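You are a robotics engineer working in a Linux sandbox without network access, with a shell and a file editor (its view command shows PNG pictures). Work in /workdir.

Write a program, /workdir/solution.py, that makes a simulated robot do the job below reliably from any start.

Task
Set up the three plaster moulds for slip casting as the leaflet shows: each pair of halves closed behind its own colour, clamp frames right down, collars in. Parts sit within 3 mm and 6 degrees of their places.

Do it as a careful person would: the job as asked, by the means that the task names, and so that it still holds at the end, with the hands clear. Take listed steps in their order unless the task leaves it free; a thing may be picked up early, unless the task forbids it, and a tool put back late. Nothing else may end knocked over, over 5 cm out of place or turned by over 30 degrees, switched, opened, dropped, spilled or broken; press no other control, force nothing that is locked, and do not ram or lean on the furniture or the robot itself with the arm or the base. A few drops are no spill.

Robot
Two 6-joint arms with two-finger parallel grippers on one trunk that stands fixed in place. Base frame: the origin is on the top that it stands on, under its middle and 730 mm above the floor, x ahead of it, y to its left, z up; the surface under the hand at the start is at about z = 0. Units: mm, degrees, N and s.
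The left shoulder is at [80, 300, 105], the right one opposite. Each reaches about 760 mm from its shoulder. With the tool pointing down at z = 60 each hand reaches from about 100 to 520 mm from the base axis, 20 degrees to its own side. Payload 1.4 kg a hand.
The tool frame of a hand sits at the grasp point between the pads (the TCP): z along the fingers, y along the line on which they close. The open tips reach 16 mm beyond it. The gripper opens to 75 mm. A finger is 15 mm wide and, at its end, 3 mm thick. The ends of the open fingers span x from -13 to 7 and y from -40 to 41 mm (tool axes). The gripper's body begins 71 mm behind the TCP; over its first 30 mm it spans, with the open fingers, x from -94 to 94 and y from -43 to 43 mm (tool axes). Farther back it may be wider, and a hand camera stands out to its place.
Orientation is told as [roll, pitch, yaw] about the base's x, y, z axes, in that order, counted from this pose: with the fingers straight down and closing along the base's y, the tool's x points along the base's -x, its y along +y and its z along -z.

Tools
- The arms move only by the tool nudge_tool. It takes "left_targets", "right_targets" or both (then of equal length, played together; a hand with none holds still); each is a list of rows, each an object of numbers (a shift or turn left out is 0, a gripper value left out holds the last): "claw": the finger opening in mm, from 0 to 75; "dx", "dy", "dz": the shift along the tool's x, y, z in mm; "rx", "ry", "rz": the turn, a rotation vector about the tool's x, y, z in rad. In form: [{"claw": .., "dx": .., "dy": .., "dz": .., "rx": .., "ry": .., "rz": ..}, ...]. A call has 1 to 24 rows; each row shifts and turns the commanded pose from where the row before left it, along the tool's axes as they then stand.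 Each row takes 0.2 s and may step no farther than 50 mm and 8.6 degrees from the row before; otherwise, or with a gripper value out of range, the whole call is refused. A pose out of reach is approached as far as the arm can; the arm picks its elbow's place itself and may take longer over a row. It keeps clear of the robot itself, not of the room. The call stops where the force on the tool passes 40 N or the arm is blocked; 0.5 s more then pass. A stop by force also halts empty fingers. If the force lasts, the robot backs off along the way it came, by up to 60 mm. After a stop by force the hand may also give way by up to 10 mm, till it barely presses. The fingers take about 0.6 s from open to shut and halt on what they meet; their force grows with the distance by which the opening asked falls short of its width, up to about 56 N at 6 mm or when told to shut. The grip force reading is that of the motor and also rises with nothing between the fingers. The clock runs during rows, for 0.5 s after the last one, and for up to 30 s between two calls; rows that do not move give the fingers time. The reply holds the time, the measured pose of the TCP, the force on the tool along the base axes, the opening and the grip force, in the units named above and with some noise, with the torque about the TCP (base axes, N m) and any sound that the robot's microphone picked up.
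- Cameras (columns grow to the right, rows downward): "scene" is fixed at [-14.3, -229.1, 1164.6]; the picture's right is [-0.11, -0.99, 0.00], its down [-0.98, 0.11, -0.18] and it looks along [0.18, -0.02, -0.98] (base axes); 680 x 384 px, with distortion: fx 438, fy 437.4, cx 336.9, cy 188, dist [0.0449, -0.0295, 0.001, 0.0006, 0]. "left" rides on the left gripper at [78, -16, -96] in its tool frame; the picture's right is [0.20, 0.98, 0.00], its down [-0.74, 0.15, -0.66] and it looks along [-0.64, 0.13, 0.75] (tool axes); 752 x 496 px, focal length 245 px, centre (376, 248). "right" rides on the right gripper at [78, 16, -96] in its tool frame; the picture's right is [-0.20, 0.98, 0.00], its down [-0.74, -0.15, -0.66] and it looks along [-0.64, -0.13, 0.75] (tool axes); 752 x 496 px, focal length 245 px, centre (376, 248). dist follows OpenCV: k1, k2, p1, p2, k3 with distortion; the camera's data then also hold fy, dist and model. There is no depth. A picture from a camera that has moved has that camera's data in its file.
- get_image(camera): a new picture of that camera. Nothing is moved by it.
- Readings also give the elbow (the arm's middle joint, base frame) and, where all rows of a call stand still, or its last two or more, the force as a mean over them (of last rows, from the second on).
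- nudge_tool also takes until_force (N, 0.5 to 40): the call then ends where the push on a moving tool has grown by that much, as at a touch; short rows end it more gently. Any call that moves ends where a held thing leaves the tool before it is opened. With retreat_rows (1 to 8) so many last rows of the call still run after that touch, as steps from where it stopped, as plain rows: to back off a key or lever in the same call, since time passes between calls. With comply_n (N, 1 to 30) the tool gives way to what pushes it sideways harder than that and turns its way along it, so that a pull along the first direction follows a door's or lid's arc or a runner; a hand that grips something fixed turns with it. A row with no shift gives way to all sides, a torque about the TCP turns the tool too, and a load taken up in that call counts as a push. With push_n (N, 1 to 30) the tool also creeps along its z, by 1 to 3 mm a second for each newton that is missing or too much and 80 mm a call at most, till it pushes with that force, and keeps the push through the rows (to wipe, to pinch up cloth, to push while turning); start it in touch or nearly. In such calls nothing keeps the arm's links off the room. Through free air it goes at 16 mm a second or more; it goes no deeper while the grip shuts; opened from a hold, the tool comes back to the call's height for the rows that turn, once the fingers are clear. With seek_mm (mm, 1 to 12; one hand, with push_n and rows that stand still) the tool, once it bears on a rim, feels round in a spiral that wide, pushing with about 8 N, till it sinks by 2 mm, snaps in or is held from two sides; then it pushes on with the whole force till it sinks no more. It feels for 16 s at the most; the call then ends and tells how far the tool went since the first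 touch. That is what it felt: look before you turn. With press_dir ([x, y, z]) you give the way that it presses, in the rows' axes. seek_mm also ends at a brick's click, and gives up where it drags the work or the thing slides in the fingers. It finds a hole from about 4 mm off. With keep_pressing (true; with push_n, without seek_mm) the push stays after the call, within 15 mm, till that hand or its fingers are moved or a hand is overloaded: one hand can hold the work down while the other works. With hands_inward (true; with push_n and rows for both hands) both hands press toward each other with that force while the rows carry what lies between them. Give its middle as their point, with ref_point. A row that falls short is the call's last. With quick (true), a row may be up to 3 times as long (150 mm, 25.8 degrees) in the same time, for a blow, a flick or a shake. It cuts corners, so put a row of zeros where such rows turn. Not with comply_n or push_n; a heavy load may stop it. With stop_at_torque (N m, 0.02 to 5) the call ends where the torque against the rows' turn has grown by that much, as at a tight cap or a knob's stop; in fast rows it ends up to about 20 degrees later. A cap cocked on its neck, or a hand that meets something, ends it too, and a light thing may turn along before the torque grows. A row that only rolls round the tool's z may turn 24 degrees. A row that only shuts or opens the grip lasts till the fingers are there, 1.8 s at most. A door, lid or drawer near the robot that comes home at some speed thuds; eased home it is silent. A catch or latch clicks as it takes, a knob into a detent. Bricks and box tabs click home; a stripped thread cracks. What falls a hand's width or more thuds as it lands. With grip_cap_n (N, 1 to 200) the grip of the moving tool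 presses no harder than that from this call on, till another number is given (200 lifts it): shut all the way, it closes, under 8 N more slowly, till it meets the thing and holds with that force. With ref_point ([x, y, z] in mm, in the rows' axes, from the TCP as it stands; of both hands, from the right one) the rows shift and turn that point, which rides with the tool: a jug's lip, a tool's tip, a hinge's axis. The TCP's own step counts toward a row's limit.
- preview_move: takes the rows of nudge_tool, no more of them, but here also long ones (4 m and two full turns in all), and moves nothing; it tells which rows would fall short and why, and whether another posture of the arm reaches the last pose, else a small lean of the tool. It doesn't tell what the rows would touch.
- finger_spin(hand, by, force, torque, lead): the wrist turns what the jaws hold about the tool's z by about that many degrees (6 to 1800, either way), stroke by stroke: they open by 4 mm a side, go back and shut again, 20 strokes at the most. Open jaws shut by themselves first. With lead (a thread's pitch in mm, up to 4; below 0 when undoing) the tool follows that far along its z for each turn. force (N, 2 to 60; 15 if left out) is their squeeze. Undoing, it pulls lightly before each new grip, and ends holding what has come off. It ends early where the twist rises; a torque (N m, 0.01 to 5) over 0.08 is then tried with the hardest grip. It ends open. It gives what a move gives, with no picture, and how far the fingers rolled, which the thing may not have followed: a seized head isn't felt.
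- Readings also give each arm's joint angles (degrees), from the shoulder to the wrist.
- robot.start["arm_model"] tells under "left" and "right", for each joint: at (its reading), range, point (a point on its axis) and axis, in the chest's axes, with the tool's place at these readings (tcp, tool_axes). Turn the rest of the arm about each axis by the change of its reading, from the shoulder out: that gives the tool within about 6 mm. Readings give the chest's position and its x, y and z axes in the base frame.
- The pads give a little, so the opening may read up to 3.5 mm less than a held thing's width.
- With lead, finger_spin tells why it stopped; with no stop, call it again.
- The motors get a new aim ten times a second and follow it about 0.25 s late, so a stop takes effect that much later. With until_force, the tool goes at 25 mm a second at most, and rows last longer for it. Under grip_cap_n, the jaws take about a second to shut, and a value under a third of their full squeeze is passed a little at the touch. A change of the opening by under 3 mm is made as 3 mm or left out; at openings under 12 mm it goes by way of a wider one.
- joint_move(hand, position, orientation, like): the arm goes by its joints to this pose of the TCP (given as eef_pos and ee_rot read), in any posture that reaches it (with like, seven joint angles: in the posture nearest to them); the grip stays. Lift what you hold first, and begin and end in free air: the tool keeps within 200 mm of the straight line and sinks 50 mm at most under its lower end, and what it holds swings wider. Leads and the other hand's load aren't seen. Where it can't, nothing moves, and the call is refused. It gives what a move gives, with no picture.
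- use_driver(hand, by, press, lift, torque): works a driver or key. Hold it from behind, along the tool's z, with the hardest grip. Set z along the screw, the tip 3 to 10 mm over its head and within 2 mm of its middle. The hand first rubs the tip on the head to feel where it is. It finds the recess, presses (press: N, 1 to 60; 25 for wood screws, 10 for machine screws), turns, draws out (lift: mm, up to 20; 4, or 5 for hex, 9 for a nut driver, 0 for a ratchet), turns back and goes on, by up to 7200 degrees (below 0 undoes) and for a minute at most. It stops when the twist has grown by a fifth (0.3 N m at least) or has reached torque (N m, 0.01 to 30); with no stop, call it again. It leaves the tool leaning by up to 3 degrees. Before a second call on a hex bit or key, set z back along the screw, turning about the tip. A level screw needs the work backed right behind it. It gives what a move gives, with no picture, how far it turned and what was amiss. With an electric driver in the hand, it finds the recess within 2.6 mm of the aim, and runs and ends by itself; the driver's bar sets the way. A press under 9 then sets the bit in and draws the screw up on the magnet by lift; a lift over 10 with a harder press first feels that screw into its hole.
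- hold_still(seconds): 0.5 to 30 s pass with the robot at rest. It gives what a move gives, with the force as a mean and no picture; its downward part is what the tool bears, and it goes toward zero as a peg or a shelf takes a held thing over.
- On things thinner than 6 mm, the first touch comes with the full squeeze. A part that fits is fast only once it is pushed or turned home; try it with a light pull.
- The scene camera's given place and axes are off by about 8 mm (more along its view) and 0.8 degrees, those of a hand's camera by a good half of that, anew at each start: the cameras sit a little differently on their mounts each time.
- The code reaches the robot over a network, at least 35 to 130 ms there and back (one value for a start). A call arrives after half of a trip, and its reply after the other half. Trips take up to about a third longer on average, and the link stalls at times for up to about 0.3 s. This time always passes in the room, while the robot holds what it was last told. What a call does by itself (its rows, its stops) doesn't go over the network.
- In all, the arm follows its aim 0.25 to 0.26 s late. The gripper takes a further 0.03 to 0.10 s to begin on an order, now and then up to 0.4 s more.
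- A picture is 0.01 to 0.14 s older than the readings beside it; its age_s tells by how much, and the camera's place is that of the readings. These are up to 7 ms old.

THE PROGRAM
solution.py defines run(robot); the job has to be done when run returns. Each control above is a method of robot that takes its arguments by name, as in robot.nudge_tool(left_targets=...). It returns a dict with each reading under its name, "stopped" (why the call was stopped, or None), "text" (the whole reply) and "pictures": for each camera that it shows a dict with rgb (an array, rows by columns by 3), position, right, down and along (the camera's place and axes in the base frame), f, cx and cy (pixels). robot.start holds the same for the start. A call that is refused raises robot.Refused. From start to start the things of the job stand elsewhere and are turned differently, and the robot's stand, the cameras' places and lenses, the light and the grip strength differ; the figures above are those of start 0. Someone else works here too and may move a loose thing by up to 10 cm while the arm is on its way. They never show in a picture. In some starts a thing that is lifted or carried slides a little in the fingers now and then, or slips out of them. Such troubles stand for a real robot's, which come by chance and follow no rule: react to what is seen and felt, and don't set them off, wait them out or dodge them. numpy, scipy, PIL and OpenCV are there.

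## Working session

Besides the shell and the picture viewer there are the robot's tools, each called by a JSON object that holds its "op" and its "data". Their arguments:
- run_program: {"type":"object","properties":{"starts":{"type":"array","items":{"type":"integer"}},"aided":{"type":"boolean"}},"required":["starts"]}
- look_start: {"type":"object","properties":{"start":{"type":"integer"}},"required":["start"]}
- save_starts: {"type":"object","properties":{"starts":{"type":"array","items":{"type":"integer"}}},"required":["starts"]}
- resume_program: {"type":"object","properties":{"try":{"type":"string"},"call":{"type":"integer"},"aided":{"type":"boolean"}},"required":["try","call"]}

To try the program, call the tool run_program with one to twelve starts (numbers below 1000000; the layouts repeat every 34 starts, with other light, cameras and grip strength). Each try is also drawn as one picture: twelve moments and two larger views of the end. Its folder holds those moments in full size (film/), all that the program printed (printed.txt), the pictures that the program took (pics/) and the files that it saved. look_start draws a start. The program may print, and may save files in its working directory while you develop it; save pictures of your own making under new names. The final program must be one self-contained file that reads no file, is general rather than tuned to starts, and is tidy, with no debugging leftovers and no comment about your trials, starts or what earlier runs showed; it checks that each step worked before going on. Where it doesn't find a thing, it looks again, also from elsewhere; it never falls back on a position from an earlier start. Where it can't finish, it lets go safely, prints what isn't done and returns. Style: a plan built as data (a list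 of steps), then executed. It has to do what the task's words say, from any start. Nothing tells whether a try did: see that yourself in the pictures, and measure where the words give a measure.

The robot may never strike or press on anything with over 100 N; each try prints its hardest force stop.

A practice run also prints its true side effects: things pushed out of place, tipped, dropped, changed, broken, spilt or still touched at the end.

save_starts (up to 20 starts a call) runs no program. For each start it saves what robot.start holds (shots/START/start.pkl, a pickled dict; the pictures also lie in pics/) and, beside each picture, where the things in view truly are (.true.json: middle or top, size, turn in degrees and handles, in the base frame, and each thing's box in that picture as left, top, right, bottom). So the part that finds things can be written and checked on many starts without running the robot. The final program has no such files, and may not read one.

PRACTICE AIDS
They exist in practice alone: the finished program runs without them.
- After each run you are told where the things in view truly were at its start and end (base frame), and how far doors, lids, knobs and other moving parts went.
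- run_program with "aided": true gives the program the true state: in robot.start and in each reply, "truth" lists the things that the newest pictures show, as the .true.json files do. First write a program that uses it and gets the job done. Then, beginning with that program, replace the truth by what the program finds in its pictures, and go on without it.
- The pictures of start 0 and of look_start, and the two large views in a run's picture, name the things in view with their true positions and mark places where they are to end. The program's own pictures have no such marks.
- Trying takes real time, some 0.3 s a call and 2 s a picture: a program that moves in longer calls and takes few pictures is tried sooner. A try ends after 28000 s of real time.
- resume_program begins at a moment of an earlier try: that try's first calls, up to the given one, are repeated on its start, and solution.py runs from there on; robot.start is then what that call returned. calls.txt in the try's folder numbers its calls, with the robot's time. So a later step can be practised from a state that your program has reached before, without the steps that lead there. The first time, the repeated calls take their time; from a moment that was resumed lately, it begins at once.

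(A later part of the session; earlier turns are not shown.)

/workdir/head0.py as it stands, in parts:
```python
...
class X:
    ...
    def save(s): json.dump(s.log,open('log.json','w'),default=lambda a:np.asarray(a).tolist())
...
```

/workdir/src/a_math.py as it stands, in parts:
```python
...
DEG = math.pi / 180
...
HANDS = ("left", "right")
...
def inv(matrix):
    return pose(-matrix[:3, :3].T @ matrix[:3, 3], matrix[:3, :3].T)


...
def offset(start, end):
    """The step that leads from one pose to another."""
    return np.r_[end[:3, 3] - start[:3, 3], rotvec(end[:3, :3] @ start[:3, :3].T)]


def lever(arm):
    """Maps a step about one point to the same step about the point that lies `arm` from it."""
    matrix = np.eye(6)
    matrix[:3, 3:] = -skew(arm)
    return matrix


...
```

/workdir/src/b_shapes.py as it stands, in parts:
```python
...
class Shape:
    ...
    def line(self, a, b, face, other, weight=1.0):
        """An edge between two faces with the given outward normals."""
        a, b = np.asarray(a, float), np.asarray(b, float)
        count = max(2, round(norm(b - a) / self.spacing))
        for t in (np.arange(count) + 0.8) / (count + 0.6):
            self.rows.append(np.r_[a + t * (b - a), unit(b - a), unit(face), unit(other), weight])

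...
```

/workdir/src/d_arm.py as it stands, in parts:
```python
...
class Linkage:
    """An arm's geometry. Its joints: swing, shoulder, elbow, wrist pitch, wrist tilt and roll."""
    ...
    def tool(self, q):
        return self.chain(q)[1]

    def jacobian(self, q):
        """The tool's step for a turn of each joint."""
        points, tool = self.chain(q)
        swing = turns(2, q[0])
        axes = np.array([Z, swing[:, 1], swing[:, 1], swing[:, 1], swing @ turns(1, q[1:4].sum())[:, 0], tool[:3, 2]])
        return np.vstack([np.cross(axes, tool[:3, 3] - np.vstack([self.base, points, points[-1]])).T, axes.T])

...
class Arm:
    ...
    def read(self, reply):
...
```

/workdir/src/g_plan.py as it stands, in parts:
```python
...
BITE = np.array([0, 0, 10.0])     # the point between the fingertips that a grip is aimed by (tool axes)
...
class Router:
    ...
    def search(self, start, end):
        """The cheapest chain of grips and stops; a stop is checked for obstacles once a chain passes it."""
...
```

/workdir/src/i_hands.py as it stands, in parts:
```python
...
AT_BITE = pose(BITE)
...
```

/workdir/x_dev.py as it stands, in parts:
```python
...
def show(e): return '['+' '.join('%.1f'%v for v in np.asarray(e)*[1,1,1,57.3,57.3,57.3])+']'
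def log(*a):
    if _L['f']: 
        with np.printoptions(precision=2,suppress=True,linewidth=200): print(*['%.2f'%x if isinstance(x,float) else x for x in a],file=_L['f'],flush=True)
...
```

```bash
cd /workdir && ls runs | tail -8; grep -n "==" runs/015_start110/log.txt | cut -c1-160; sed -n 296,345p runs/015_start110/log.txt | sed -e 's/  */ /g' | cut -c1-170
```

```text
011_start110
012_start102
012_start110
013_start110
014_start110
015_start102
015_start108
015_start110
25:== SCENE missing []
26:== DO foot of the blue mould right True 0.00 [ 218. -138.   20.] 0
88:== RESULT foot of the blue mould [-0.3 -0.6 -0.9 0.6 0.2 0.6]
89:== DO foot of the green mould left True 0.00 [  3. 138.  12.] 0
153:== RESULT foot of the green mould [0.4 0.6 -0.8 0.7 -1.0 0.3]
154:== shun left [132. 433.  31.] left hand would fall short: row 22, 23 (row 22: the arm would meet the robot's body; short by 9.0 mm and 0.0 degrees; no clear
155:== DO foot of the red mould left False 5.30 [133. 434.  17.] 20
197:== DO foot of the red mould left True 0.60 [118. 503.  12.] 10
295:== RESULT foot of the red mould [-1.3 0.8 -0.8 0.2 0.4 0.1]
296:== DO left half of the green mould left True 0.30 [318. 343.  39.] 10
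380:== RESULT left half of the green mould [-7.7 2.2 0.3 0.1 -0.2 0.0]
381:== TROUBLE the left half of the green mould does not sit right
384:== DO left half of the green mould left True 0.30 [159.  11.  68.] 10
457:== RESULT left half of the green mould [-0.4 1.5 0.8 0.3 0.3 0.1]
458:== DO left half of the blue mould right True 0.40 [ 317. -174.   45.] 10
547:== RESULT left half of the blue mould [-8.8 -1.7 0.6 0.5 0.1 0.8]
548:== TROUBLE the left half of the blue mould does not sit right
551:== DO left half of the blue mould right True 0.60 [266.  -2.  75.] 10
625:== RESULT left half of the blue mould [-3.7 0.9 -0.0 0.3 0.3 0.4]
626:== TROUBLE the left half of the blue mould does not sit right
629:== DO left half of the blue mould right True 0.60 [260.  -4.  74.] 10
701:== RESULT left half of the blue mould [-8.9 -0.2 1.0 0.5 0.1 0.7]
702:== TROUBLE the left half of the blue mould does not sit right
705:== DO left half of the blue mould right True 0.70 [266.  -4.  75.] 10
775:== RESULT left half of the blue mould [-3.8 1.8 0.4 0.3 0.1 0.0]
776:== TROUBLE the left half of the blue mould does not sit right
779:== DO left half of the blue mould right True 0.70 [260.  -5.  75.] 10
845:== RESULT left half of the blue mould [-2.6 0.4 -0.3 0.7 0.8 1.0]
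846:== TROUBLE the left half of the blue mould does not sit right
851:== END cpu 124.76
== DO left half of the green mould left True 0.30 [318. 343. 39.] 10
travel left [array([337., -7., 120.]), array([303., 342., 130.]), array([303., 342., 130.])]
 drive l 18 t252.2 F [3 1 0] w71.4 behind [ 0.1 -0.4 0.6 0.5 -0. 0.5] h [ 1 -1 1 1 1 1] 
look 81 green:90 board:84 bed:74 blue:76 colla:85 colla:84 red:83
confirm (0.9088669181647838, np.float64(1.603674054372914))
steer [2.3 3.3 -40.4 0.6 1.2 0.7] [ 0.12 2.01 7.28 -8.29 -0.75 -0.56]
 drive l 7 t254.5 F [ 2 -1 1] w71.4 behind [ 0.3 0.5 0.7 -0.3 -0.9 -0.9] h [ 1 1 1 -1 -1 -1] 
look 82 green:89 board:84 bed:73 blue:82 colla:90 colla:85
confirm (0.8971089520612596, np.float64(1.6275034217324014))
aligned [-1.5 2.0 2.5 0.4 -0.2 0.4]
steer [-1.6 2.0 -43.1 0.4 -0.2 0.4] [ 0.21 1.55 8.49 -10.34 -0.35 -0.2 ]
 drive l 7 t256.8 F [ 1 -1 2] w71.4 behind [ 0.2 0.9 0.7 -0.4 -0.7 -0.6] h [ 1 1 1 -1 -1 -1] 
look 83 green:76 board:96 bed:70 blue:78 colla:95 colla:85
confirm (0.767036581782614, np.float64(0.9985260737713486))
aligned [-1.0 0.5 -1.2 0.3 0.1 -0.0]
 drive l 5 t259.3 F [ 0 -2 3] w55.4 behind [ 0.2 1. 0.4 -0.1 -0.5 -0.3] h [ 1 1 1 -1 -1 -1] 
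closed 55.40 [-0.7 0.0 -1.1 -0.0 -0.3 -0.0]
 drive l 7 t261.3 F [ 0 0 -2] w55.4 behind [ 0.3 -0.7 -0.8 0.2 -0.5 -0.2] h [ 1 -1 -1 1 -1 -1] 
load [0.82] [-1.0 -0.1 -0.7 0.1 0.0 0.2]
look 84 board:91 bed:69 blue:83 colla:93 colla:84
travel left [array([302., 344., 120.]), array([154., 31., 120.]), array([154., 31., 101.])]
 drive l 22 t266.8 F [ 0 -1 0] w55.4 behind [-0.1 1. 0.2 -0.3 -0. -0.3] h [-1 1 1 -1 -1 -1] 
load [0.8] [0.1 0.0 -0.3 -0.1 -0.2 -0.0]
look 85 bed:89 foot:79 board:85 foot:81 red:89 blue:87 frame:89
steer [0.8 -4.1 -17.0 -0.4 -0.1 -0.2] [-0.12 0.97 2.8 -4.19 0.12 0.07]
 drive l 6 t269.0 F [ 0 -1 1] w55.4 behind [-0.3 0.6 1. -0.6 0.7 -0.2] h [-1 1 1 -1 1 -1] 
load [0.85] [-0.1 -0.0 -0.2 0.0 -0.4 -0.1]
look 86 bed:87 foot:77 board:84 foot:81 red:92 blue:86 frame:86
steer [-0.7 0.9 -0.0 0.0 0.4 -0.4] [0. 0. 0. 0.15 0.15 0.39]
 drive l 5 t270.9 F [0 1 0] w55.4 behind [-0.4 0.8 0.5 0.5 0.5 -0.3] h [-1 1 1 1 1 -1] 
load [0.81] [-0.0 -0.0 0.1 0.0 0.1 -0.1]
look 87 bed:86 foot:80 board:83 foot:89 foot:81 red:91 blue:88
steer [1.2 -1.1 1.3 -0.3 -0.2 -0.4] [ 0. -0.27 0. -0.3 -0.14 0.46]
 drive l 5 t272.9 F [ 1 -1 -1] w55.4 behind [-0.2 -1.1 0.5 -0.6 -0.2 0.6] h [-1 -1 1 -1 -1 1] 
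load [0.8] [-0.0 0.0 0.0 -0.1 0.0 -0.0]
look 88 bed:87 foot:80 board:82 foot:82 red:90 blue:89 frame:86
steer [-1.0 -2.3 1.7 -0.6 0.4 -0.1] [ 0. -0.3 0. -0.29 0.52 0.04]
 drive l 5 t274.8 F [ 1 -2 -1] w55.4 behind [-0.2 -0.9 0.4 -0.4 0.8 0.6] h [-1 -1 1 -1 1 1] 
load [0.82] [0.0 0.0 0.0 0.0 0.1 0.1]
look 89 bed:86 foot:80 board:83 foot:83 red:88 blue:85 frame:85
steer [-1.6 -0.2 0.4 0.0 0.6 0.1] [ 0. 0. 0. 0.13 0.41 -0.19]
 drive l 5 t276.8 F [ 1 -1 -1] w55.4 behind [-0.1 -0.7 0.4 0.4 0.5 0.5] h [-1 -1 1 1 1 1] 
load [0.84] [0.0 -0.0 -0.1 0.0 -0.1 0.0]
look 90 bed:86 foot:80 board:83 foot:83 red:90 blue:85 frame:86
aligned [0.4 -0.3 -1.1 0.3 0.2 0.2]
steer [0.4 -0.3 -6.1 0.3 0.2 0.2] [ 0. 1.25 0. -0.31 -0.08 -0.22]
 drive l 6 t278.9 F [0 1 3] w55.4 behind [-0.2 1.2 0.5 -0.3 0.3 0.6] h [-1 1 1 -1 1 1] 
load [0.79] [-0.1 0.0 0.0 -0.1 -0.2 0.1]
look 91 bed:86 foot:78 board:82 foot:81 foot:80 red:90 blue:86
pressed 1 [0.5 1.4 -0.6 -0.1 0.0 0.3]
```

```bash
cd /workdir && cat common.py dev.py build.py | head -80; python - <<'E'
import pickle
d=pickle.load(open('/workdir/runs/015_start110/log.pkl','rb'))
print(d['drives'][100]['text'])
E
```

```text
exec(open('/workdir/dev.py').read())
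def mk(name):
    if 'half' in name: return HALF_SHAPES[{'short':'red','mediu':'green','tall ':'blue'}[name[:5]]]
    return {'casting bed':BED_SHAPE,'mould foot':FOOT_SHAPE,'clamp frame':FRAME_SHAPE,'pouring collar':COLLAR_SHAPE,'mould parts board':BOARD_SHAPE}.get(name)
def tpose(t,s):
    c=s.centre.copy()
    if 'half' in t['name']: c[0]=-12.5
    R=rot(Z*(t['yaw']+(180 if 'half' in t['name'] else 90 if 'board' in t['name'] else 0))*DEG)
    return pose(np.array(t['centre'])-R@c,R)
class Stub:
    def __init__(s,start): s.start=start
def survey_run(r):
    d=pickle.load(open(r+'/log.pkl','rb'));st=d['start'];st['pictures']={h:loadpic(f'{r}/pics/000_{h}.png') for h in HANDS}
    fs=sorted(glob.glob(r+'/pics/*t.png'))[2:]
    return Stub(st),list(zip(fs,d['log']))
import glob,json,os,pickle,time
from PIL import Image
for _f in sorted(glob.glob('/workdir/src/*.py')): exec(compile(open(_f).read(),_f,'exec'))
exec(open('/workdir/x_dev.py').read())
np.set_printoptions(precision=2,suppress=True,linewidth=170)
def loadpic(f):
    d=json.load(open(f[:-4]+'.json'));d['rgb']=np.array(Image.open(f).convert('RGB'));return d
def overlay(pic,items,scale=4,r=None,size=None):
    """items: (shape,seen). returns upright crop"""
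    px=np.vstack([pic.edges(s,T)[1] for s,T in items])
    if r=='full': x0,y0,x1,y1=0,0,pic.size[0],pic.size[1]
    else:
        c=(px.min(0)+px.max(0))/2 if len(px) else pic.size/2
        r=r or (int((px.max(0)-px.min(0)).max()/2+10) if len(px) else 100)
        x0,y0=(c-r).astype(int);x1,y1=x0+2*r,y0+2*r
        if size: scale=size/(2*r)
    im=np.array(Image.fromarray(pic.rgb).crop((x0,y0,x1,y1)).resize((round((x1-x0)*scale),round((y1-y0)*scale)),Image.BICUBIC))
    for p in px: cv2.circle(im,tuple(np.round(((p-(x0,y0)+0.5)*scale-0.5)*4).astype(int).tolist()),4 if scale>1.5 else 2,(0,255,255),-1,cv2.LINE_AA,2)
    return np.ascontiguousarray(im[::-1,::-1])
def sheet(ims,out,cols=4,labels=None):
    h=max(i.shape[0] for i in ims);w=max(i.shape[1] for i in ims)
    M=np.zeros((h*((len(ims)+cols-1)//cols),w*cols,3),np.uint8)
    for k,i in enumerate(ims):
        i=i.copy()
        if labels: cv2.putText(i,labels[k],(3,13),0,0.45,(0,255,0),1,cv2.LINE_AA)
        M[k//cols*h:k//cols*h+i.shape[0],k%cols*w:k%cols*w+i.shape[1]]=i
    Image.fromarray(M).save(out)
def truths(start):
    th={}
    for c in ['scene','left','right']:
        for t in json.load(open(f'/workdir/shots/{start%34}/pics/000_{c}.true.json'))['things']: th[(t['name'],tuple(t['centre']))]=t
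    return list(th.values())
import sys,glob,re
# build.py dev [extra.py ...] | final
s=''.join(open(f).read() for f in sorted(glob.glob('/workdir/src/*.py')))
if sys.argv[1]=='final': s=''.join(l for l in s.splitlines(True) if not l.rstrip().endswith('#DEV'))
else:
    for f in sys.argv[2:]+['/workdir/x_dev.py']: s+='\n\n'+open(f).read()
open('/workdir/solution.py','w').write(s)
clock: 272.9
left_eef_pos: [155.8, 30.2, 80.0]
left_ee_rot: [3.4, -7.7, -8.9]
left_contact_force: [1.3, -1.3, -1.3]
left_mean force: [0.86, -1.63, -0.74]
left_wrist_torque: [-0.01, 0.02, 0.05]
left_grip_width: 55.4
left_finger_force: 30.8
left_joint angles: [67.8, 7.7, 0.0, 105.7, 65.5, 98.4, 59.0]
left_elbow: [81.0, 248.9, 366.9]
right_eef_pos: [188.5, -406.5, 197.9]
right_ee_rot: [0.7, -13.8, -40.1]
right_contact_force: [-0.1, -0.9, -1.0]
right_mean force: [0.17, 0.13, -0.16]
right_wrist_torque: [-0.02, -0.02, -0.02]
right_grip_width: 75.0
right_finger_force: 0.0
right_joint angles: [-40.3, -22.8, 0.0, 104.8, 84.1, 89.3, -0.2]
right_elbow: [-3.2, -247.2, 348.1]
left joints allow a turn about the tool's z of: [190.0, -60.0]
chest position: [-0.1, 0.2, 105.0]
chest axes: [[1.0, 0.0, 0.0], [0.0, 1.0, 0.0], [0.0, 0.0, 1.0]]
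```

```bash
cd /workdir && export OMP_NUM_THREADS=1 OPENBLAS_NUM_THREADS=1 && cat > t_kp.py <<'E'
exec(open('/workdir/common.py').read())
import re
for r in sorted(glob.glob('/workdir/runs/015*')):
    d=pickle.load(open(r+'/log.pkl','rb'));st=d['start']
    for h in HANDS:
        L=Linkage(st['arm_model'][h],np.array(st['chest position']));T=[];B=[]
        for v in d['drives']:
            if v['hand']!=h or 'mean force' not in v['text']: continue
            g=lambda k:np.array(eval(re.search(h+'_'+k+r': (\[.*?\])',v['text']).group(1)))
            J=L.jacobian(v['q']);J[:3]/=1000
            T.append(-J.T@np.r_[g('mean force'),g('wrist_torque')]);B.append(v['behind'])
        T,B=np.array(T),np.array(B)
        if len(T)>20: print(r[-3:],h,len(T),'kp',(T*B).sum(0)/(B*B).sum(0),'corr',[round(np.corrcoef(T[:,j],B[:,j])[0,1],2) for j in range(6)])
print(L.links,L.tip,L.shoulder)
E
python t_kp.py
```

```text
102 left 68 kp [  9.54  -8.57  36.39 -11.48   1.84   1.71] corr [np.float64(0.51), np.float64(-0.25), np.float64(0.53), np.float64(-0.2), np.float64(0.28), np.float64(0.32)]
102 right 67 kp [12.35 10.34 37.76  9.38  3.53  1.61] corr [np.float64(0.68), np.float64(0.46), np.float64(0.77), np.float64(0.42), np.float64(0.42), np.float64(0.34)]
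108 left 60 kp [35.46 29.48 64.35  8.71  7.26  5.86] corr [np.float64(0.7), np.float64(0.63), np.float64(0.89), np.float64(0.88), np.float64(0.54), np.float64(0.63)]
108 right 28 kp [ 2.03 -5.26 43.58  0.82  1.13  3.84] corr [np.float64(0.13), np.float64(-0.18), np.float64(0.83), np.float64(0.01), np.float64(0.15), np.float64(0.47)]
110 left 102 kp [ 9.17 12.54 27.29  2.33  3.54  1.65] corr [np.float64(0.47), np.float64(0.46), np.float64(0.63), np.float64(0.09), np.float64(0.42), np.float64(0.3)]
110 right 124 kp [ 2.61 13.62 26.84 -0.95  3.95  3.16] corr [np.float64(0.16), np.float64(0.59), np.float64(0.68), np.float64(0.04), np.float64(0.62), np.float64(0.45)]
[array([ -0.  ,  -0.  , 263.99]), array([-60.04,  -0.  , 245.02]), array([-0.  , -0.  , 73.94])] [ 44.02   0.   166.29] [ 20.   0. 105.]
```

```bash
cd /workdir && export OMP_NUM_THREADS=1 OPENBLAS_NUM_THREADS=1 && cat > t_lash.py <<'E'
import sys
exec(open('/workdir/common.py').read())
r=glob.glob(f'/workdir/runs/{sys.argv[1]}*')[0];d=pickle.load(open(r+'/log.pkl','rb'));a,b=map(int,sys.argv[2].split('-'));st=d['start']
Ls={h:Linkage(st['arm_model'][h],np.array(st['chest position'])) for h in HANDS}
prev=None
for v in d['views']:
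    if not a<=v['n']<=b: continue
    f=[f for f in v['fits'] if f[0]=='bed' and f[2]>0.7]
    if not f: prev=None;continue
    T=inv(f[0][1])@inv(v['mount'])@AT_BITE
    if prev and prev[0]['hand']==v['hand'] and np.abs(v['q']-prev[0]['q']).max()<6*DEG:
        L=Ls[v['hand']];off=d['scenes'][0]['errors'][v['hand']][0]
        A,B=L.tool(prev[0]['q']+off)@AT_BITE,L.tool(v['q']+off)@AT_BITE
        true=A@inv(prev[1])@T
        e=offset(B,true);J=lever(B[:3,:3]@BITE)@L.jacobian(v['q']+off);w=np.r_[1,1,1,[57.3*1.5]*3]
        x=np.linalg.lstsq(w[:,None]*J[:,3:],w*e,rcond=None)[0]
        print(v['n'],v['hand'][0],'L' if v['load'] else '-','dq',((v['q']-prev[0]['q'])/DEG).round(2),'extra',(x/DEG).round(2),'rest',show(e-J[:,3:]@x),'lean %.0f tilt %.0f'%((v['q']+off)[1:4].sum()/DEG-180,(v['q']+off)[4]/DEG))
    prev=v,T
print({h:(e[1]/DEG).round(2) for h,e in d['scenes'][-1]['errors'].items()})
E
python t_lash.py 015_start110 22-135 | sed -e 's/  */ /g'
```

```text
24 r - dq [ 0.08 1.82 3.82 -5.55 0.36 -0.2 ] extra [ 0.15 0.09 -0.09] rest [-0.0 -0.1 0.3 0.2 -0.0 0.0] lean 0 tilt -0
25 r - dq [ 0.13 0.52 0.01 -0.35 -0.02 0.02] extra [-0.05 0.13 0.12] rest [0.1 -0.1 -0.3 -0.0 0.1 -0.0] lean 1 tilt -0
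28 r L dq [ 0.1 0.52 2.39 -2.79 0.14 -0.5 ] extra [ 0.19 -0.12 -0.04] rest [-0.1 0.0 0.2 -0.1 -0.0 -0.0] lean 0 tilt -1
29 r L dq [-0. 0.01 0.01 0.01 -0.03 -0.05] extra [0.01 0.02 0.01] rest [0.0 0.0 -0.1 -0.0 -0.0 -0.0] lean 0 tilt -1
30 r L dq [-0.01 0. 0.02 -0. 0. -0. ] extra [ 0. -0.02 -0.01] rest [-0.0 0.0 -0.0 -0.0 -0.0 -0.0] lean 0 tilt -1
31 r L dq [ 0.02 0.04 -0. 0.01 0.01 0.01] extra [ 0. 0.02 -0. ] rest [-0.0 -0.0 0.1 0.0 0.0 0.0] lean 0 tilt -1
32 r L dq [ 0.08 -0.03 0.3 -0.62 -0.01 -0. ] extra [ 0.01 0.01 -0.02] rest [0.0 -0.0 -0.1 0.0 0.0 0.0] lean 0 tilt -1
33 r L dq [ 0.02 1.07 -0.03 -0.48 0.02 0.06] extra [-0. -0.02 -0.04] rest [-0.1 -0.0 0.1 0.0 -0.0 0.0] lean 1 tilt -1
34 r L dq [-0.04 0.63 0.02 -0.12 0.07 -0.32] extra [ 0.01 -0.05 -0.03] rest [-0.1 0.0 0.3 -0.0 -0.1 -0.0] lean 1 tilt -0
38 l - dq [-0.09 1.9 4.11 -5.98 0.14 -0.34] extra [ 0.24 -0.06 0.22] rest [-0.4 0.2 2.0 -0.2 0.0 -0.1] lean -1 tilt 0
39 l - dq [-0.16 0.38 0.18 -0.39 0.16 -0.14] extra [-0.04 -0.17 -0.08] rest [0.1 -0.0 -0.3 0.0 -0.0 0.0] lean -1 tilt 1
42 l L dq [-0.01 2.24 0.17 -2.06 0.4 -0.11] extra [-0. 0.01 -0.01] rest [0.0 -0.0 0.3 -0.0 0.0 0.0] lean 0 tilt 0
43 l L dq [ 0.12 0.31 -0.03 -0. 0. -0.04] extra [0.03 0. 0.05] rest [-0.0 0.0 -0.2 -0.0 -0.0 -0.0] lean 0 tilt 0
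44 l L dq [ 0.01 0.21 -0.01 0. 0.01 0. ] extra [ 0.02 -0.03 -0.01] rest [-0.0 -0.0 0.1 -0.0 0.0 0.0] lean 1 tilt 0
45 l L dq [-0.01 0.09 0.04 0.01 -0.03 0.04] extra [-0.03 0. -0.05] rest [0.0 0.0 -0.1 -0.0 0.1 0.0] lean 1 tilt 0
46 l L dq [-0.01 0.04 0.02 -0.13 -0.01 -0.06] extra [ 0.05 -0.03 0.04] rest [0.0 -0.0 0.1 -0.0 0.0 0.0] lean 1 tilt 0
47 l L dq [-0.06 1.41 0.05 -0.76 -0.11 -0.03] extra [-0.03 0.05 0. ] rest [0.1 -0.0 0.3 -0.1 0.1 0.0] lean 1 tilt 0
48 l L dq [ 0.18 -1.36 1.95 -2.1 0.24 -0.09] extra [0.08 0.05 0.09] rest [-0.1 0.0 -0.6 0.2 -0.2 -0.0] lean -0 tilt 0
65 l L dq [ 0.02 0.22 0.48 -1.54 -0.56 -0.07] extra [ 0.56 0.35 -0.25] rest [-0.2 0.2 0.1 -0.3 -0.3 -0.0] lean -7 tilt -6
66 l L dq [ 0.02 0.67 -0.01 -0.37 -0.28 -0. ] extra [0.03 0.05 0.03] rest [0.0 0.1 0.1 -0.2 0.0 0.0] lean -7 tilt -7
67 l L dq [-0.02 0.45 -0.07 0.12 -0.32 0.02] extra [-0.03 -0.11 -0.17] rest [0.1 0.1 -0.3 -0.1 0.1 0.0] lean -6 tilt -7
68 l L dq [ 0.05 -0.13 0.1 -0.06 0.21 0.18] extra [-0.01 -0.12 -0.03] rest [-0.0 -0.0 -0.4 0.1 0.0 -0.0] lean -7 tilt -7
69 l L dq [-0.01 -0.04 0.07 -0.08 0.07 0.49] extra [ 0.02 -0.09 0.03] rest [0.0 -0.0 0.1 0.0 0.0 0.0] lean -7 tilt -7
70 l L dq [-0.02 0.17 -0.11 -0.1 0.34 0.19] extra [-0.04 -0.02 -0.04] rest [0.0 0.0 0.6 -0.0 -0.0 0.0] lean -7 tilt -6
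71 l L dq [ 0.1 -0.17 0.1 0.09 0.09 0.11] extra [-0.13 0.12 0.01] rest [-0.1 -0.1 -0.7 0.1 -0.0 -0.0] lean -7 tilt -6
72 l L dq [-0.01 -0.54 0.04 0.86 0.22 0.09] extra [ 0.11 -0.05 0.01] rest [-0.0 -0.0 -0.0 0.0 -0.1 -0.0] lean -6 tilt -6
73 l L dq [ 0.02 -0.04 -0. -0.59 -0.32 0.23] extra [0.1 0.18 0.01] rest [0.0 0.0 -0.1 -0.0 0.0 0.0] lean -7 tilt -6
74 l L dq [ 0.01 -0.06 0.06 -0.61 -0.18 -0.48] extra [-0.05 -0.02 0.24] rest [-0.1 -0.1 0.0 0.1 -0.1 -0.0] lean -7 tilt -7
75 l L dq [-0.01 0.01 0.01 0.67 -0.1 -0.44] extra [ 0.01 -0. -0.12] rest [0.1 0.0 0.0 -0.0 0.2 0.0] lean -7 tilt -7
76 l L dq [-0.03 0.38 -0.21 -0.93 0.6 -0.18] extra [-0.05 -0.18 -0.01] rest [-0.0 0.1 0.6 -0.1 -0.1 0.0] lean -8 tilt -6
77 l L dq [-0.04 -0.01 0.02 0.62 -0.69 0.01] extra [0.06 0.19 0.03] rest [-0.0 0.0 -0.1 -0.1 -0.0 0.0] lean -7 tilt -7
78 l L dq [-0.03 0.9 0.03 -0.49 -0.19 -0.03] extra [ 0. -0.11 -0.07] rest [0.1 0.1 0.2 -0.1 0.1 0.0] lean -6 tilt -7
79 l L dq [ 0.01 0.39 -0.16 -0.03 0.36 0. ] extra [-0. -0.16 -0.03] rest [-0.0 0.0 0.0 -0.0 -0.0 0.0] lean -6 tilt -7
86 l L dq [-0.06 1.32 2.49 -4.05 0.19 -0.21] extra [ 0.03 -0.14 0.01] rest [0.0 0.1 0.4 -0.2 -0.0 0.0] lean -5 tilt -8
87 l L dq [ 0.16 -0.01 0.27 0.25 0.27 0.11] extra [-0.08 0.23 0. ] rest [-0.2 -0.1 -0.5 0.2 -0.1 -0.0] lean -4 tilt -8
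88 l L dq [-0.13 -0.15 0.12 -0.22 -0.69 0.48] extra [ 0.13 -0.15 -0.13] rest [0.1 0.1 -0.2 -0.1 0.2 0.0] lean -5 tilt -9
89 l L dq [-0.03 -0.3 0.04 -0.38 0.29 0.13] extra [-0.09 -0.23 0. ] rest [0.0 -0.0 0.2 0.0 0.0 0.0] lean -5 tilt -8
90 l L dq [-0.03 -0.26 -0.01 0.25 0.4 0.04] extra [-0.05 0.05 -0.06] rest [0.0 -0.0 -0.1 0.1 0.1 -0.0] lean -5 tilt -8
91 l L dq [ 0.03 1.08 -0.06 -0.54 0.16 -0.11] extra [0.08 0.16 0.16] rest [-0.1 0.1 0.6 -0.2 -0.2 0.0] lean -5 tilt -8
92 l L dq [-0.11 -0. 0.03 -0.1 -0.21 0. ] extra [ 0.06 0.07 -0.09] rest [0.1 0.0 0.1 -0.0 0.2 0.0] lean -5 tilt -8
93 l L dq [ 0.11 0.03 -0.05 0.19 0.29 0.04] extra [-0.16 -0.06 0.08] rest [-0.1 -0.0 -0.1 -0.0 -0.2 -0.0] lean -5 tilt -8
94 l L dq [0.02 0.01 0. 0. 0.15 0.02] extra [ 0. -0.02 -0.01] rest [-0.0 -0.0 0.0 0.0 -0.0 -0.0] lean -5 tilt -8
95 l L dq [-0.01 0.02 -0.02 0.03 0.05 -0. ] extra [-0.01 0. -0. ] rest [0.0 0.0 -0.0 -0.0 0.0 0.0] lean -5 tilt -8
96 l L dq [ 0.02 0.02 -0.02 0.01 0.11 0.02] extra [ 0. -0.03 -0. ] rest [-0.0 -0.0 0.0 -0.0 -0.0 -0.0] lean -5 tilt -7
97 l L dq [-0.03 -0. -0.02 0.03 0.06 -0.01] extra [-0. -0.05 -0.01] rest [0.0 0.0 -0.1 -0.0 0.0 0.0] lean -5 tilt -7
102 l - dq [-0.04 0.81 0.04 -0.02 -0.04 -0.86] extra [ 0.01 -0.02 0.13] rest [0.0 0.1 0.2 -0.1 -0.0 0.0] lean -5 tilt -8
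103 l - dq [ 0.06 -0.18 0.1 -0.07 0.02 -0.11] extra [-0. -0.04 -0.07] rest [-0.1 -0.0 -0.3 0.1 -0.1 -0.0] lean -5 tilt -8
105 l L dq [-0. -0.7 1.72 -1.64 -0.22 -0.17] extra [0.04 0.07 0.06] rest [-0.0 -0.0 0.0 0.1 -0.0 -0.0] lean -5 tilt -8
106 l L dq [-0.2 1.21 2.96 -3.61 -0.8 -0.3 ] extra [ 0.06 -0.05 -0.08] rest [0.2 0.1 0.4 -0.1 0.2 0.0] lean -5 tilt -9
107 l L dq [ 0. 0.03 0.21 -0.22 0.21 0.01] extra [-0.04 -0.17 0.03] rest [-0.0 0.0 -0.1 -0.0 -0.1 -0.0] lean -5 tilt -9
108 l L dq [-0.1 0.25 0.33 -0.38 0.07 -0. ] extra [-0.07 -0.05 -0.06] rest [0.1 0.0 0.3 -0.0 0.1 0.0] lean -4 tilt -9
109 l L dq [ 0.02 0.1 -0.06 0.28 1.15 -0.03] extra [-0.02 0.03 0.05] rest [-0.0 0.0 -0.1 -0.0 -0.0 -0.0] lean -4 tilt -8
110 l L dq [-1.01 -1.26 1.38 -0.72 -0.72 -0.79] extra [0.12 0.25 0.03] rest [-0.2 -0.1 -0.2 0.2 -0.3 -0.0] lean -5 tilt -8
111 l L dq [-0.09 0.09 0.02 -0.01 -0.12 -0.1 ] extra [-0.02 0.01 0.03] rest [0.1 0.0 0.4 -0.0 0.0 0.0] lean -5 tilt -9
112 l L dq [-0.01 -0. 0. 0. 0.01 -0.01] extra [-0.01 -0.03 0. ] rest [0.0 0.0 -0.0 -0.0 0.0 0.0] lean -5 tilt -9
113 l L dq [ 0. -0.02 0.03 -0.03 0. 0.01] extra [0.01 0.01 0. ] rest [-0.0 -0.0 -0.0 0.0 -0.0 -0.0] lean -5 tilt -8
121 r L dq [ 0.03 0.5 3.02 -4.26 0.27 -0.49] extra [ 0.05 -0.06 -0.05] rest [-0.3 0.2 0.5 -0.2 -0.1 -0.1] lean -3 tilt 9
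122 r L dq [ 0.05 -0.01 0.22 0.08 0.2 0. ] extra [-0.06 0.02 -0.02] rest [0.2 -0.0 -0.2 0.0 0.1 0.0] lean -2 tilt 9
123 r L dq [ 0.03 -0.08 0.06 0.34 -0.01 -0.02] extra [ 0.03 -0. -0.02] rest [0.0 0.0 -0.2 -0.0 -0.1 -0.0] lean -2 tilt 9
124 r L dq [-0.02 -0.07 0.06 -0.34 -0. 0.02] extra [ 0.03 0.01 -0.07] rest [-0.0 0.0 -0.0 -0.0 -0.0 -0.0] lean -2 tilt 9
125 r L dq [-0. -0.21 0.02 -0.07 0.08 -0.02] extra [-0.07 -0.06 -0.02] rest [-0.0 0.0 -0.0 -0.1 -0.0 -0.0] lean -3 tilt 9
126 r L dq [ 0.05 0.62 -0.1 -0.16 0.06 0.04] extra [0.06 0.04 0.04] rest [-0.1 -0.0 0.4 0.1 0.0 0.0] lean -2 tilt 9
127 r L dq [-0.02 0.11 0.03 -0.42 0.01 -0.03] extra [-0.03 -0.04 -0.01] rest [-0.1 0.0 0.2 -0.0 -0.0 -0.0] lean -3 tilt 9
128 r L dq [ 0.05 0.01 -0.01 0.21 -0.13 -0.01] extra [-0.16 0.21 0.03] rest [0.1 -0.0 -0.1 0.0 0.1 0.0] lean -2 tilt 9
129 r L dq [-0.05 0.01 -0.02 0.08 0.01 -0.12] extra [-0.02 -0.09 0.01] rest [-0.1 0.0 0.1 0.0 -0.1 0.0] lean -2 tilt 9
130 r L dq [ 0.03 -0.02 0.02 0.02 0.01 0.02] extra [-0.01 0.02 -0.01] rest [0.1 -0.0 -0.1 0.0 0.0 0.0] lean -2 tilt 9
131 r L dq [-0. 0.05 -0.07 0.1 0.01 0. ] extra [-0.01 -0.01 -0.02] rest [-0.0 -0.0 0.1 0.0 -0.0 0.0] lean -2 tilt 9
132 r L dq [ 0.03 -0.02 0.02 0.01 0. -0.03] extra [-0.01 0.04 0.04] rest [0.1 -0.0 -0.1 -0.0 0.0 -0.0] lean -2 tilt 9
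134 r - dq [ 0.08 -3.68 -0.26 -0.77 0.63 -0.3 ] extra [-0.04 0.04 0.18] rest [-0.1 0.1 0.4 -0.2 0.1 -0.1] lean -7 tilt 9
135 r - dq [ 0.27 3.9 3.01 -2.03 0.24 0.01] extra [ 0.07 0.12 -0.05] rest [0.0 -0.1 0.1 0.2 0.0 0.1] lean -3 tilt 9
{'left': array([ 0.1 , -0.01, 0.03, 0.01, 0.06, 0.08]), 'right': array([ 0.12, 0.07, -0.01, -0.01, 0.06, -0.03])}
```

```bash
cd /workdir && export OMP_NUM_THREADS=1 OPENBLAS_NUM_THREADS=1 && cat > t_beh.py <<'E'
import sys
exec(open('/workdir/common.py').read())
import re
im=np.full((900,1400,3),255,np.uint8)
cols=[(255,0,0),(0,150,0),(0,0,255),(200,120,0),(160,0,160),(0,160,160)];k=0
for r in sorted(glob.glob(f'/workdir/runs/{sys.argv[1]}*')):
    d=pickle.load(open(r+'/log.pkl','rb'))
    for h in HANDS:
        D=[v for v in d['drives'] if v['hand']==h]
        for a,b in zip(D,D[1:]):
            if 'mean force' not in b['text'] or np.abs(b['q']-a['q']).max()>12*DEG: continue
            F=np.array(eval(re.search(h+r'_mean force: (\[.*?\])',b['text']).group(1)))
            if F[2]>2: continue
            pull=(b['behind']+b['q']-a['q'])/DEG;dq=(b['q']-a['q'])/DEG;da=pull-(a['aim']-a['q'])/DEG
            for j in range(6):
                ox,oy=233+466*(j%3),225+450*(j//3)
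                if abs(pull[j])<2.3:
                    rev=a['heading'][j]*b['heading'][j]<0
                    cv2.circle(im,(int(ox+100*pull[j]),int(oy-100*dq[j])),4 if rev else 2,cols[k%6],1 if rev else -1,cv2.LINE_AA)
        k+=1
for j in range(6):
    ox,oy=233+466*(j%3),225+450*(j//3)
    for g in range(-2,3):
        cv2.line(im,(ox+100*g,oy-220),(ox+100*g,oy+220),(200,200,200));cv2.line(im,(ox-230,oy+100*g),(ox+230,oy+100*g),(200,200,200))
Image.fromarray(im).save('/workdir/v/a.png')
E
python t_beh.py 015
```

```text
(no output)
```

View /workdir/v/a.png

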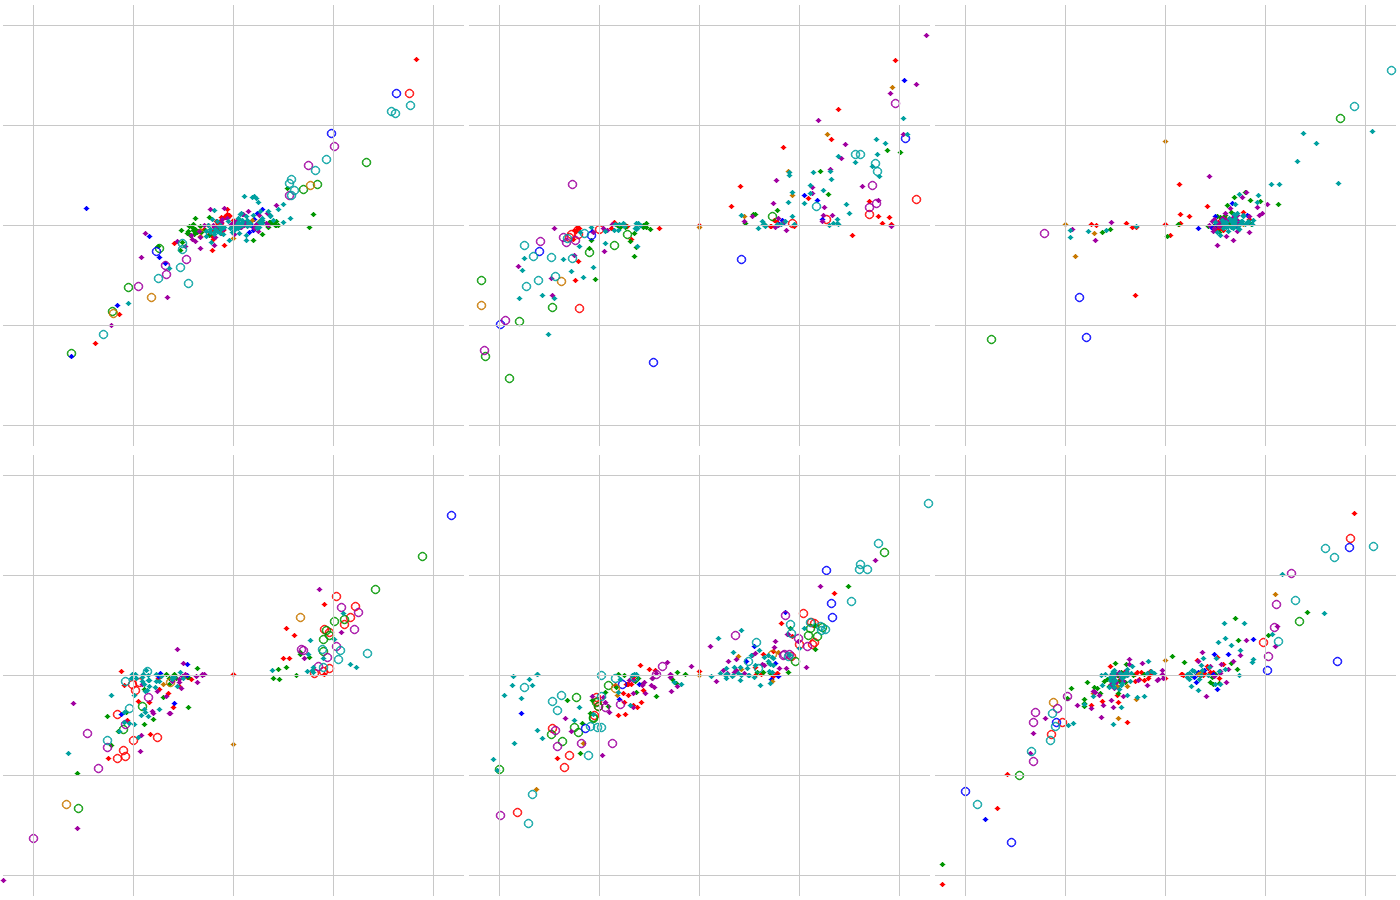

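```bash
cd /workdir && for r in runs/01[2-5]*; do echo $r; grep -E "^(pressed|== RESULT|aligned)" $r/log.txt | grep -B3 "RESULT foot" | cut -c1-90 | paste - - - - - | sed -e 's/== RESULT foot of the//' -e 's/ mould//' -e 's/\t/ | /g'; done
```

```text
runs/012_start102
runs/012_start110
pressed 2 [1.6 0.1 -2.8 0.5 -0.1 -0.3] | aligned [1.1 0.3 3.3 0.0 0.1 -0.3] | pressed 2 [0.6 -1.1 -2.5 -0.2 0.1 -0.3] |  blue [-0.4 -2.4 2.9 -6.4 0.5 0.8] | 
runs/013_start110
pressed 2 [0.5 -0.7 -2.6 0.6 -0.2 0.1] | aligned [0.4 0.4 -0.1 0.1 0.2 0.0] | pressed 2 [0.2 -1.4 -2.4 0.1 -0.1 0.0] |  blue [0.2 -3.1 2.7 -6.5 0.2 0.2] | 
runs/014_start110
runs/015_start102
aligned [-0.0 0.4 1.3 0.4 -0.1 -0.2] | pressed 2 [-1.0 -0.5 0.7 0.8 -0.5 -0.2] | pressed 2.50 [0.3 -1.0 -0.2 0.4 -2.2 -0.2] |  red [0.3 -1.0 -0.9 -0.0 -0.1 0.2] | --
aligned [-0.1 -0.4 -0.6 -1.1 -0.4 -0.2] | pressed 2 [-0.8 0.4 1.1 1.1 1.6 -0.1] | pressed 2.50 [-0.2 -0.9 0.1 -0.4 -0.3 0.1] |  green [-0.6 -0.9 0.6 -0.4 0.5 0.2] | --
pressed 2 [-0.4 1.7 -4.0 0.6 0.9 0.0] | aligned [-0.3 -1.5 -0.7 0.3 0.1 0.5] | pressed 2 [-0.3 2.2 -6.4 1.0 0.2 0.1] |  blue [1.0 0.9 4.3 6.4 -0.7 -0.3] | 
runs/015_start108
aligned [-0.2 0.0 -0.0 1.7 0.4 0.2] | pressed 2 [0.9 0.5 3.2 0.2 -0.4 0.4] | pressed 2.50 [0.8 0.3 0.3 0.1 -0.4 0.3] |  red [-1.0 -0.1 0.4 0.7 0.6 -0.2] | --
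aligned [0.0 -0.3 1.2 0.3 -0.7 0.4] | pressed 2 [-0.9 -0.6 -0.5 -0.8 -0.5 0.2] | pressed 2.50 [-0.4 -0.5 0.2 -0.6 -1.0 0.2] |  blue [0.0 0.7 -0.4 0.1 0.6 -0.4] | 
runs/015_start110
aligned [0.5 -0.2 1.1 0.3 -0.1 -0.2] | pressed 2 [0.2 -1.0 0.4 0.7 -0.4 -0.1] | pressed 2.50 [-0.2 -0.5 0.6 1.3 -0.3 -0.5] |  blue [-0.3 -0.6 -0.9 0.6 0.2 0.6] | --
aligned [0.4 -0.3 1.1 0.1 -0.3 -0.1] | pressed 2 [0.1 -0.4 0.1 -1.6 -0.3 0.4] | pressed 2.50 [0.3 1.0 1.0 0.9 -0.5 -0.2] |  green [0.4 0.6 -0.8 0.7 -1.0 0.3] | --
aligned [0.4 -0.2 1.1 -0.5 1.3 -0.1] | pressed 2 [-0.4 0.1 1.0 -0.7 0.9 -0.1] | pressed 2.50 [-1.3 1.0 0.2 -0.8 0.7 0.1] |  red [-1.3 0.8 -0.8 0.2 0.4 0.1] | 
```

```bash
cd /workdir && export OMP_NUM_THREADS=1 OPENBLAS_NUM_THREADS=1 && python vw.py 015_start110 33,35,90,100 100 2 fit
```

```text
(no output)
```

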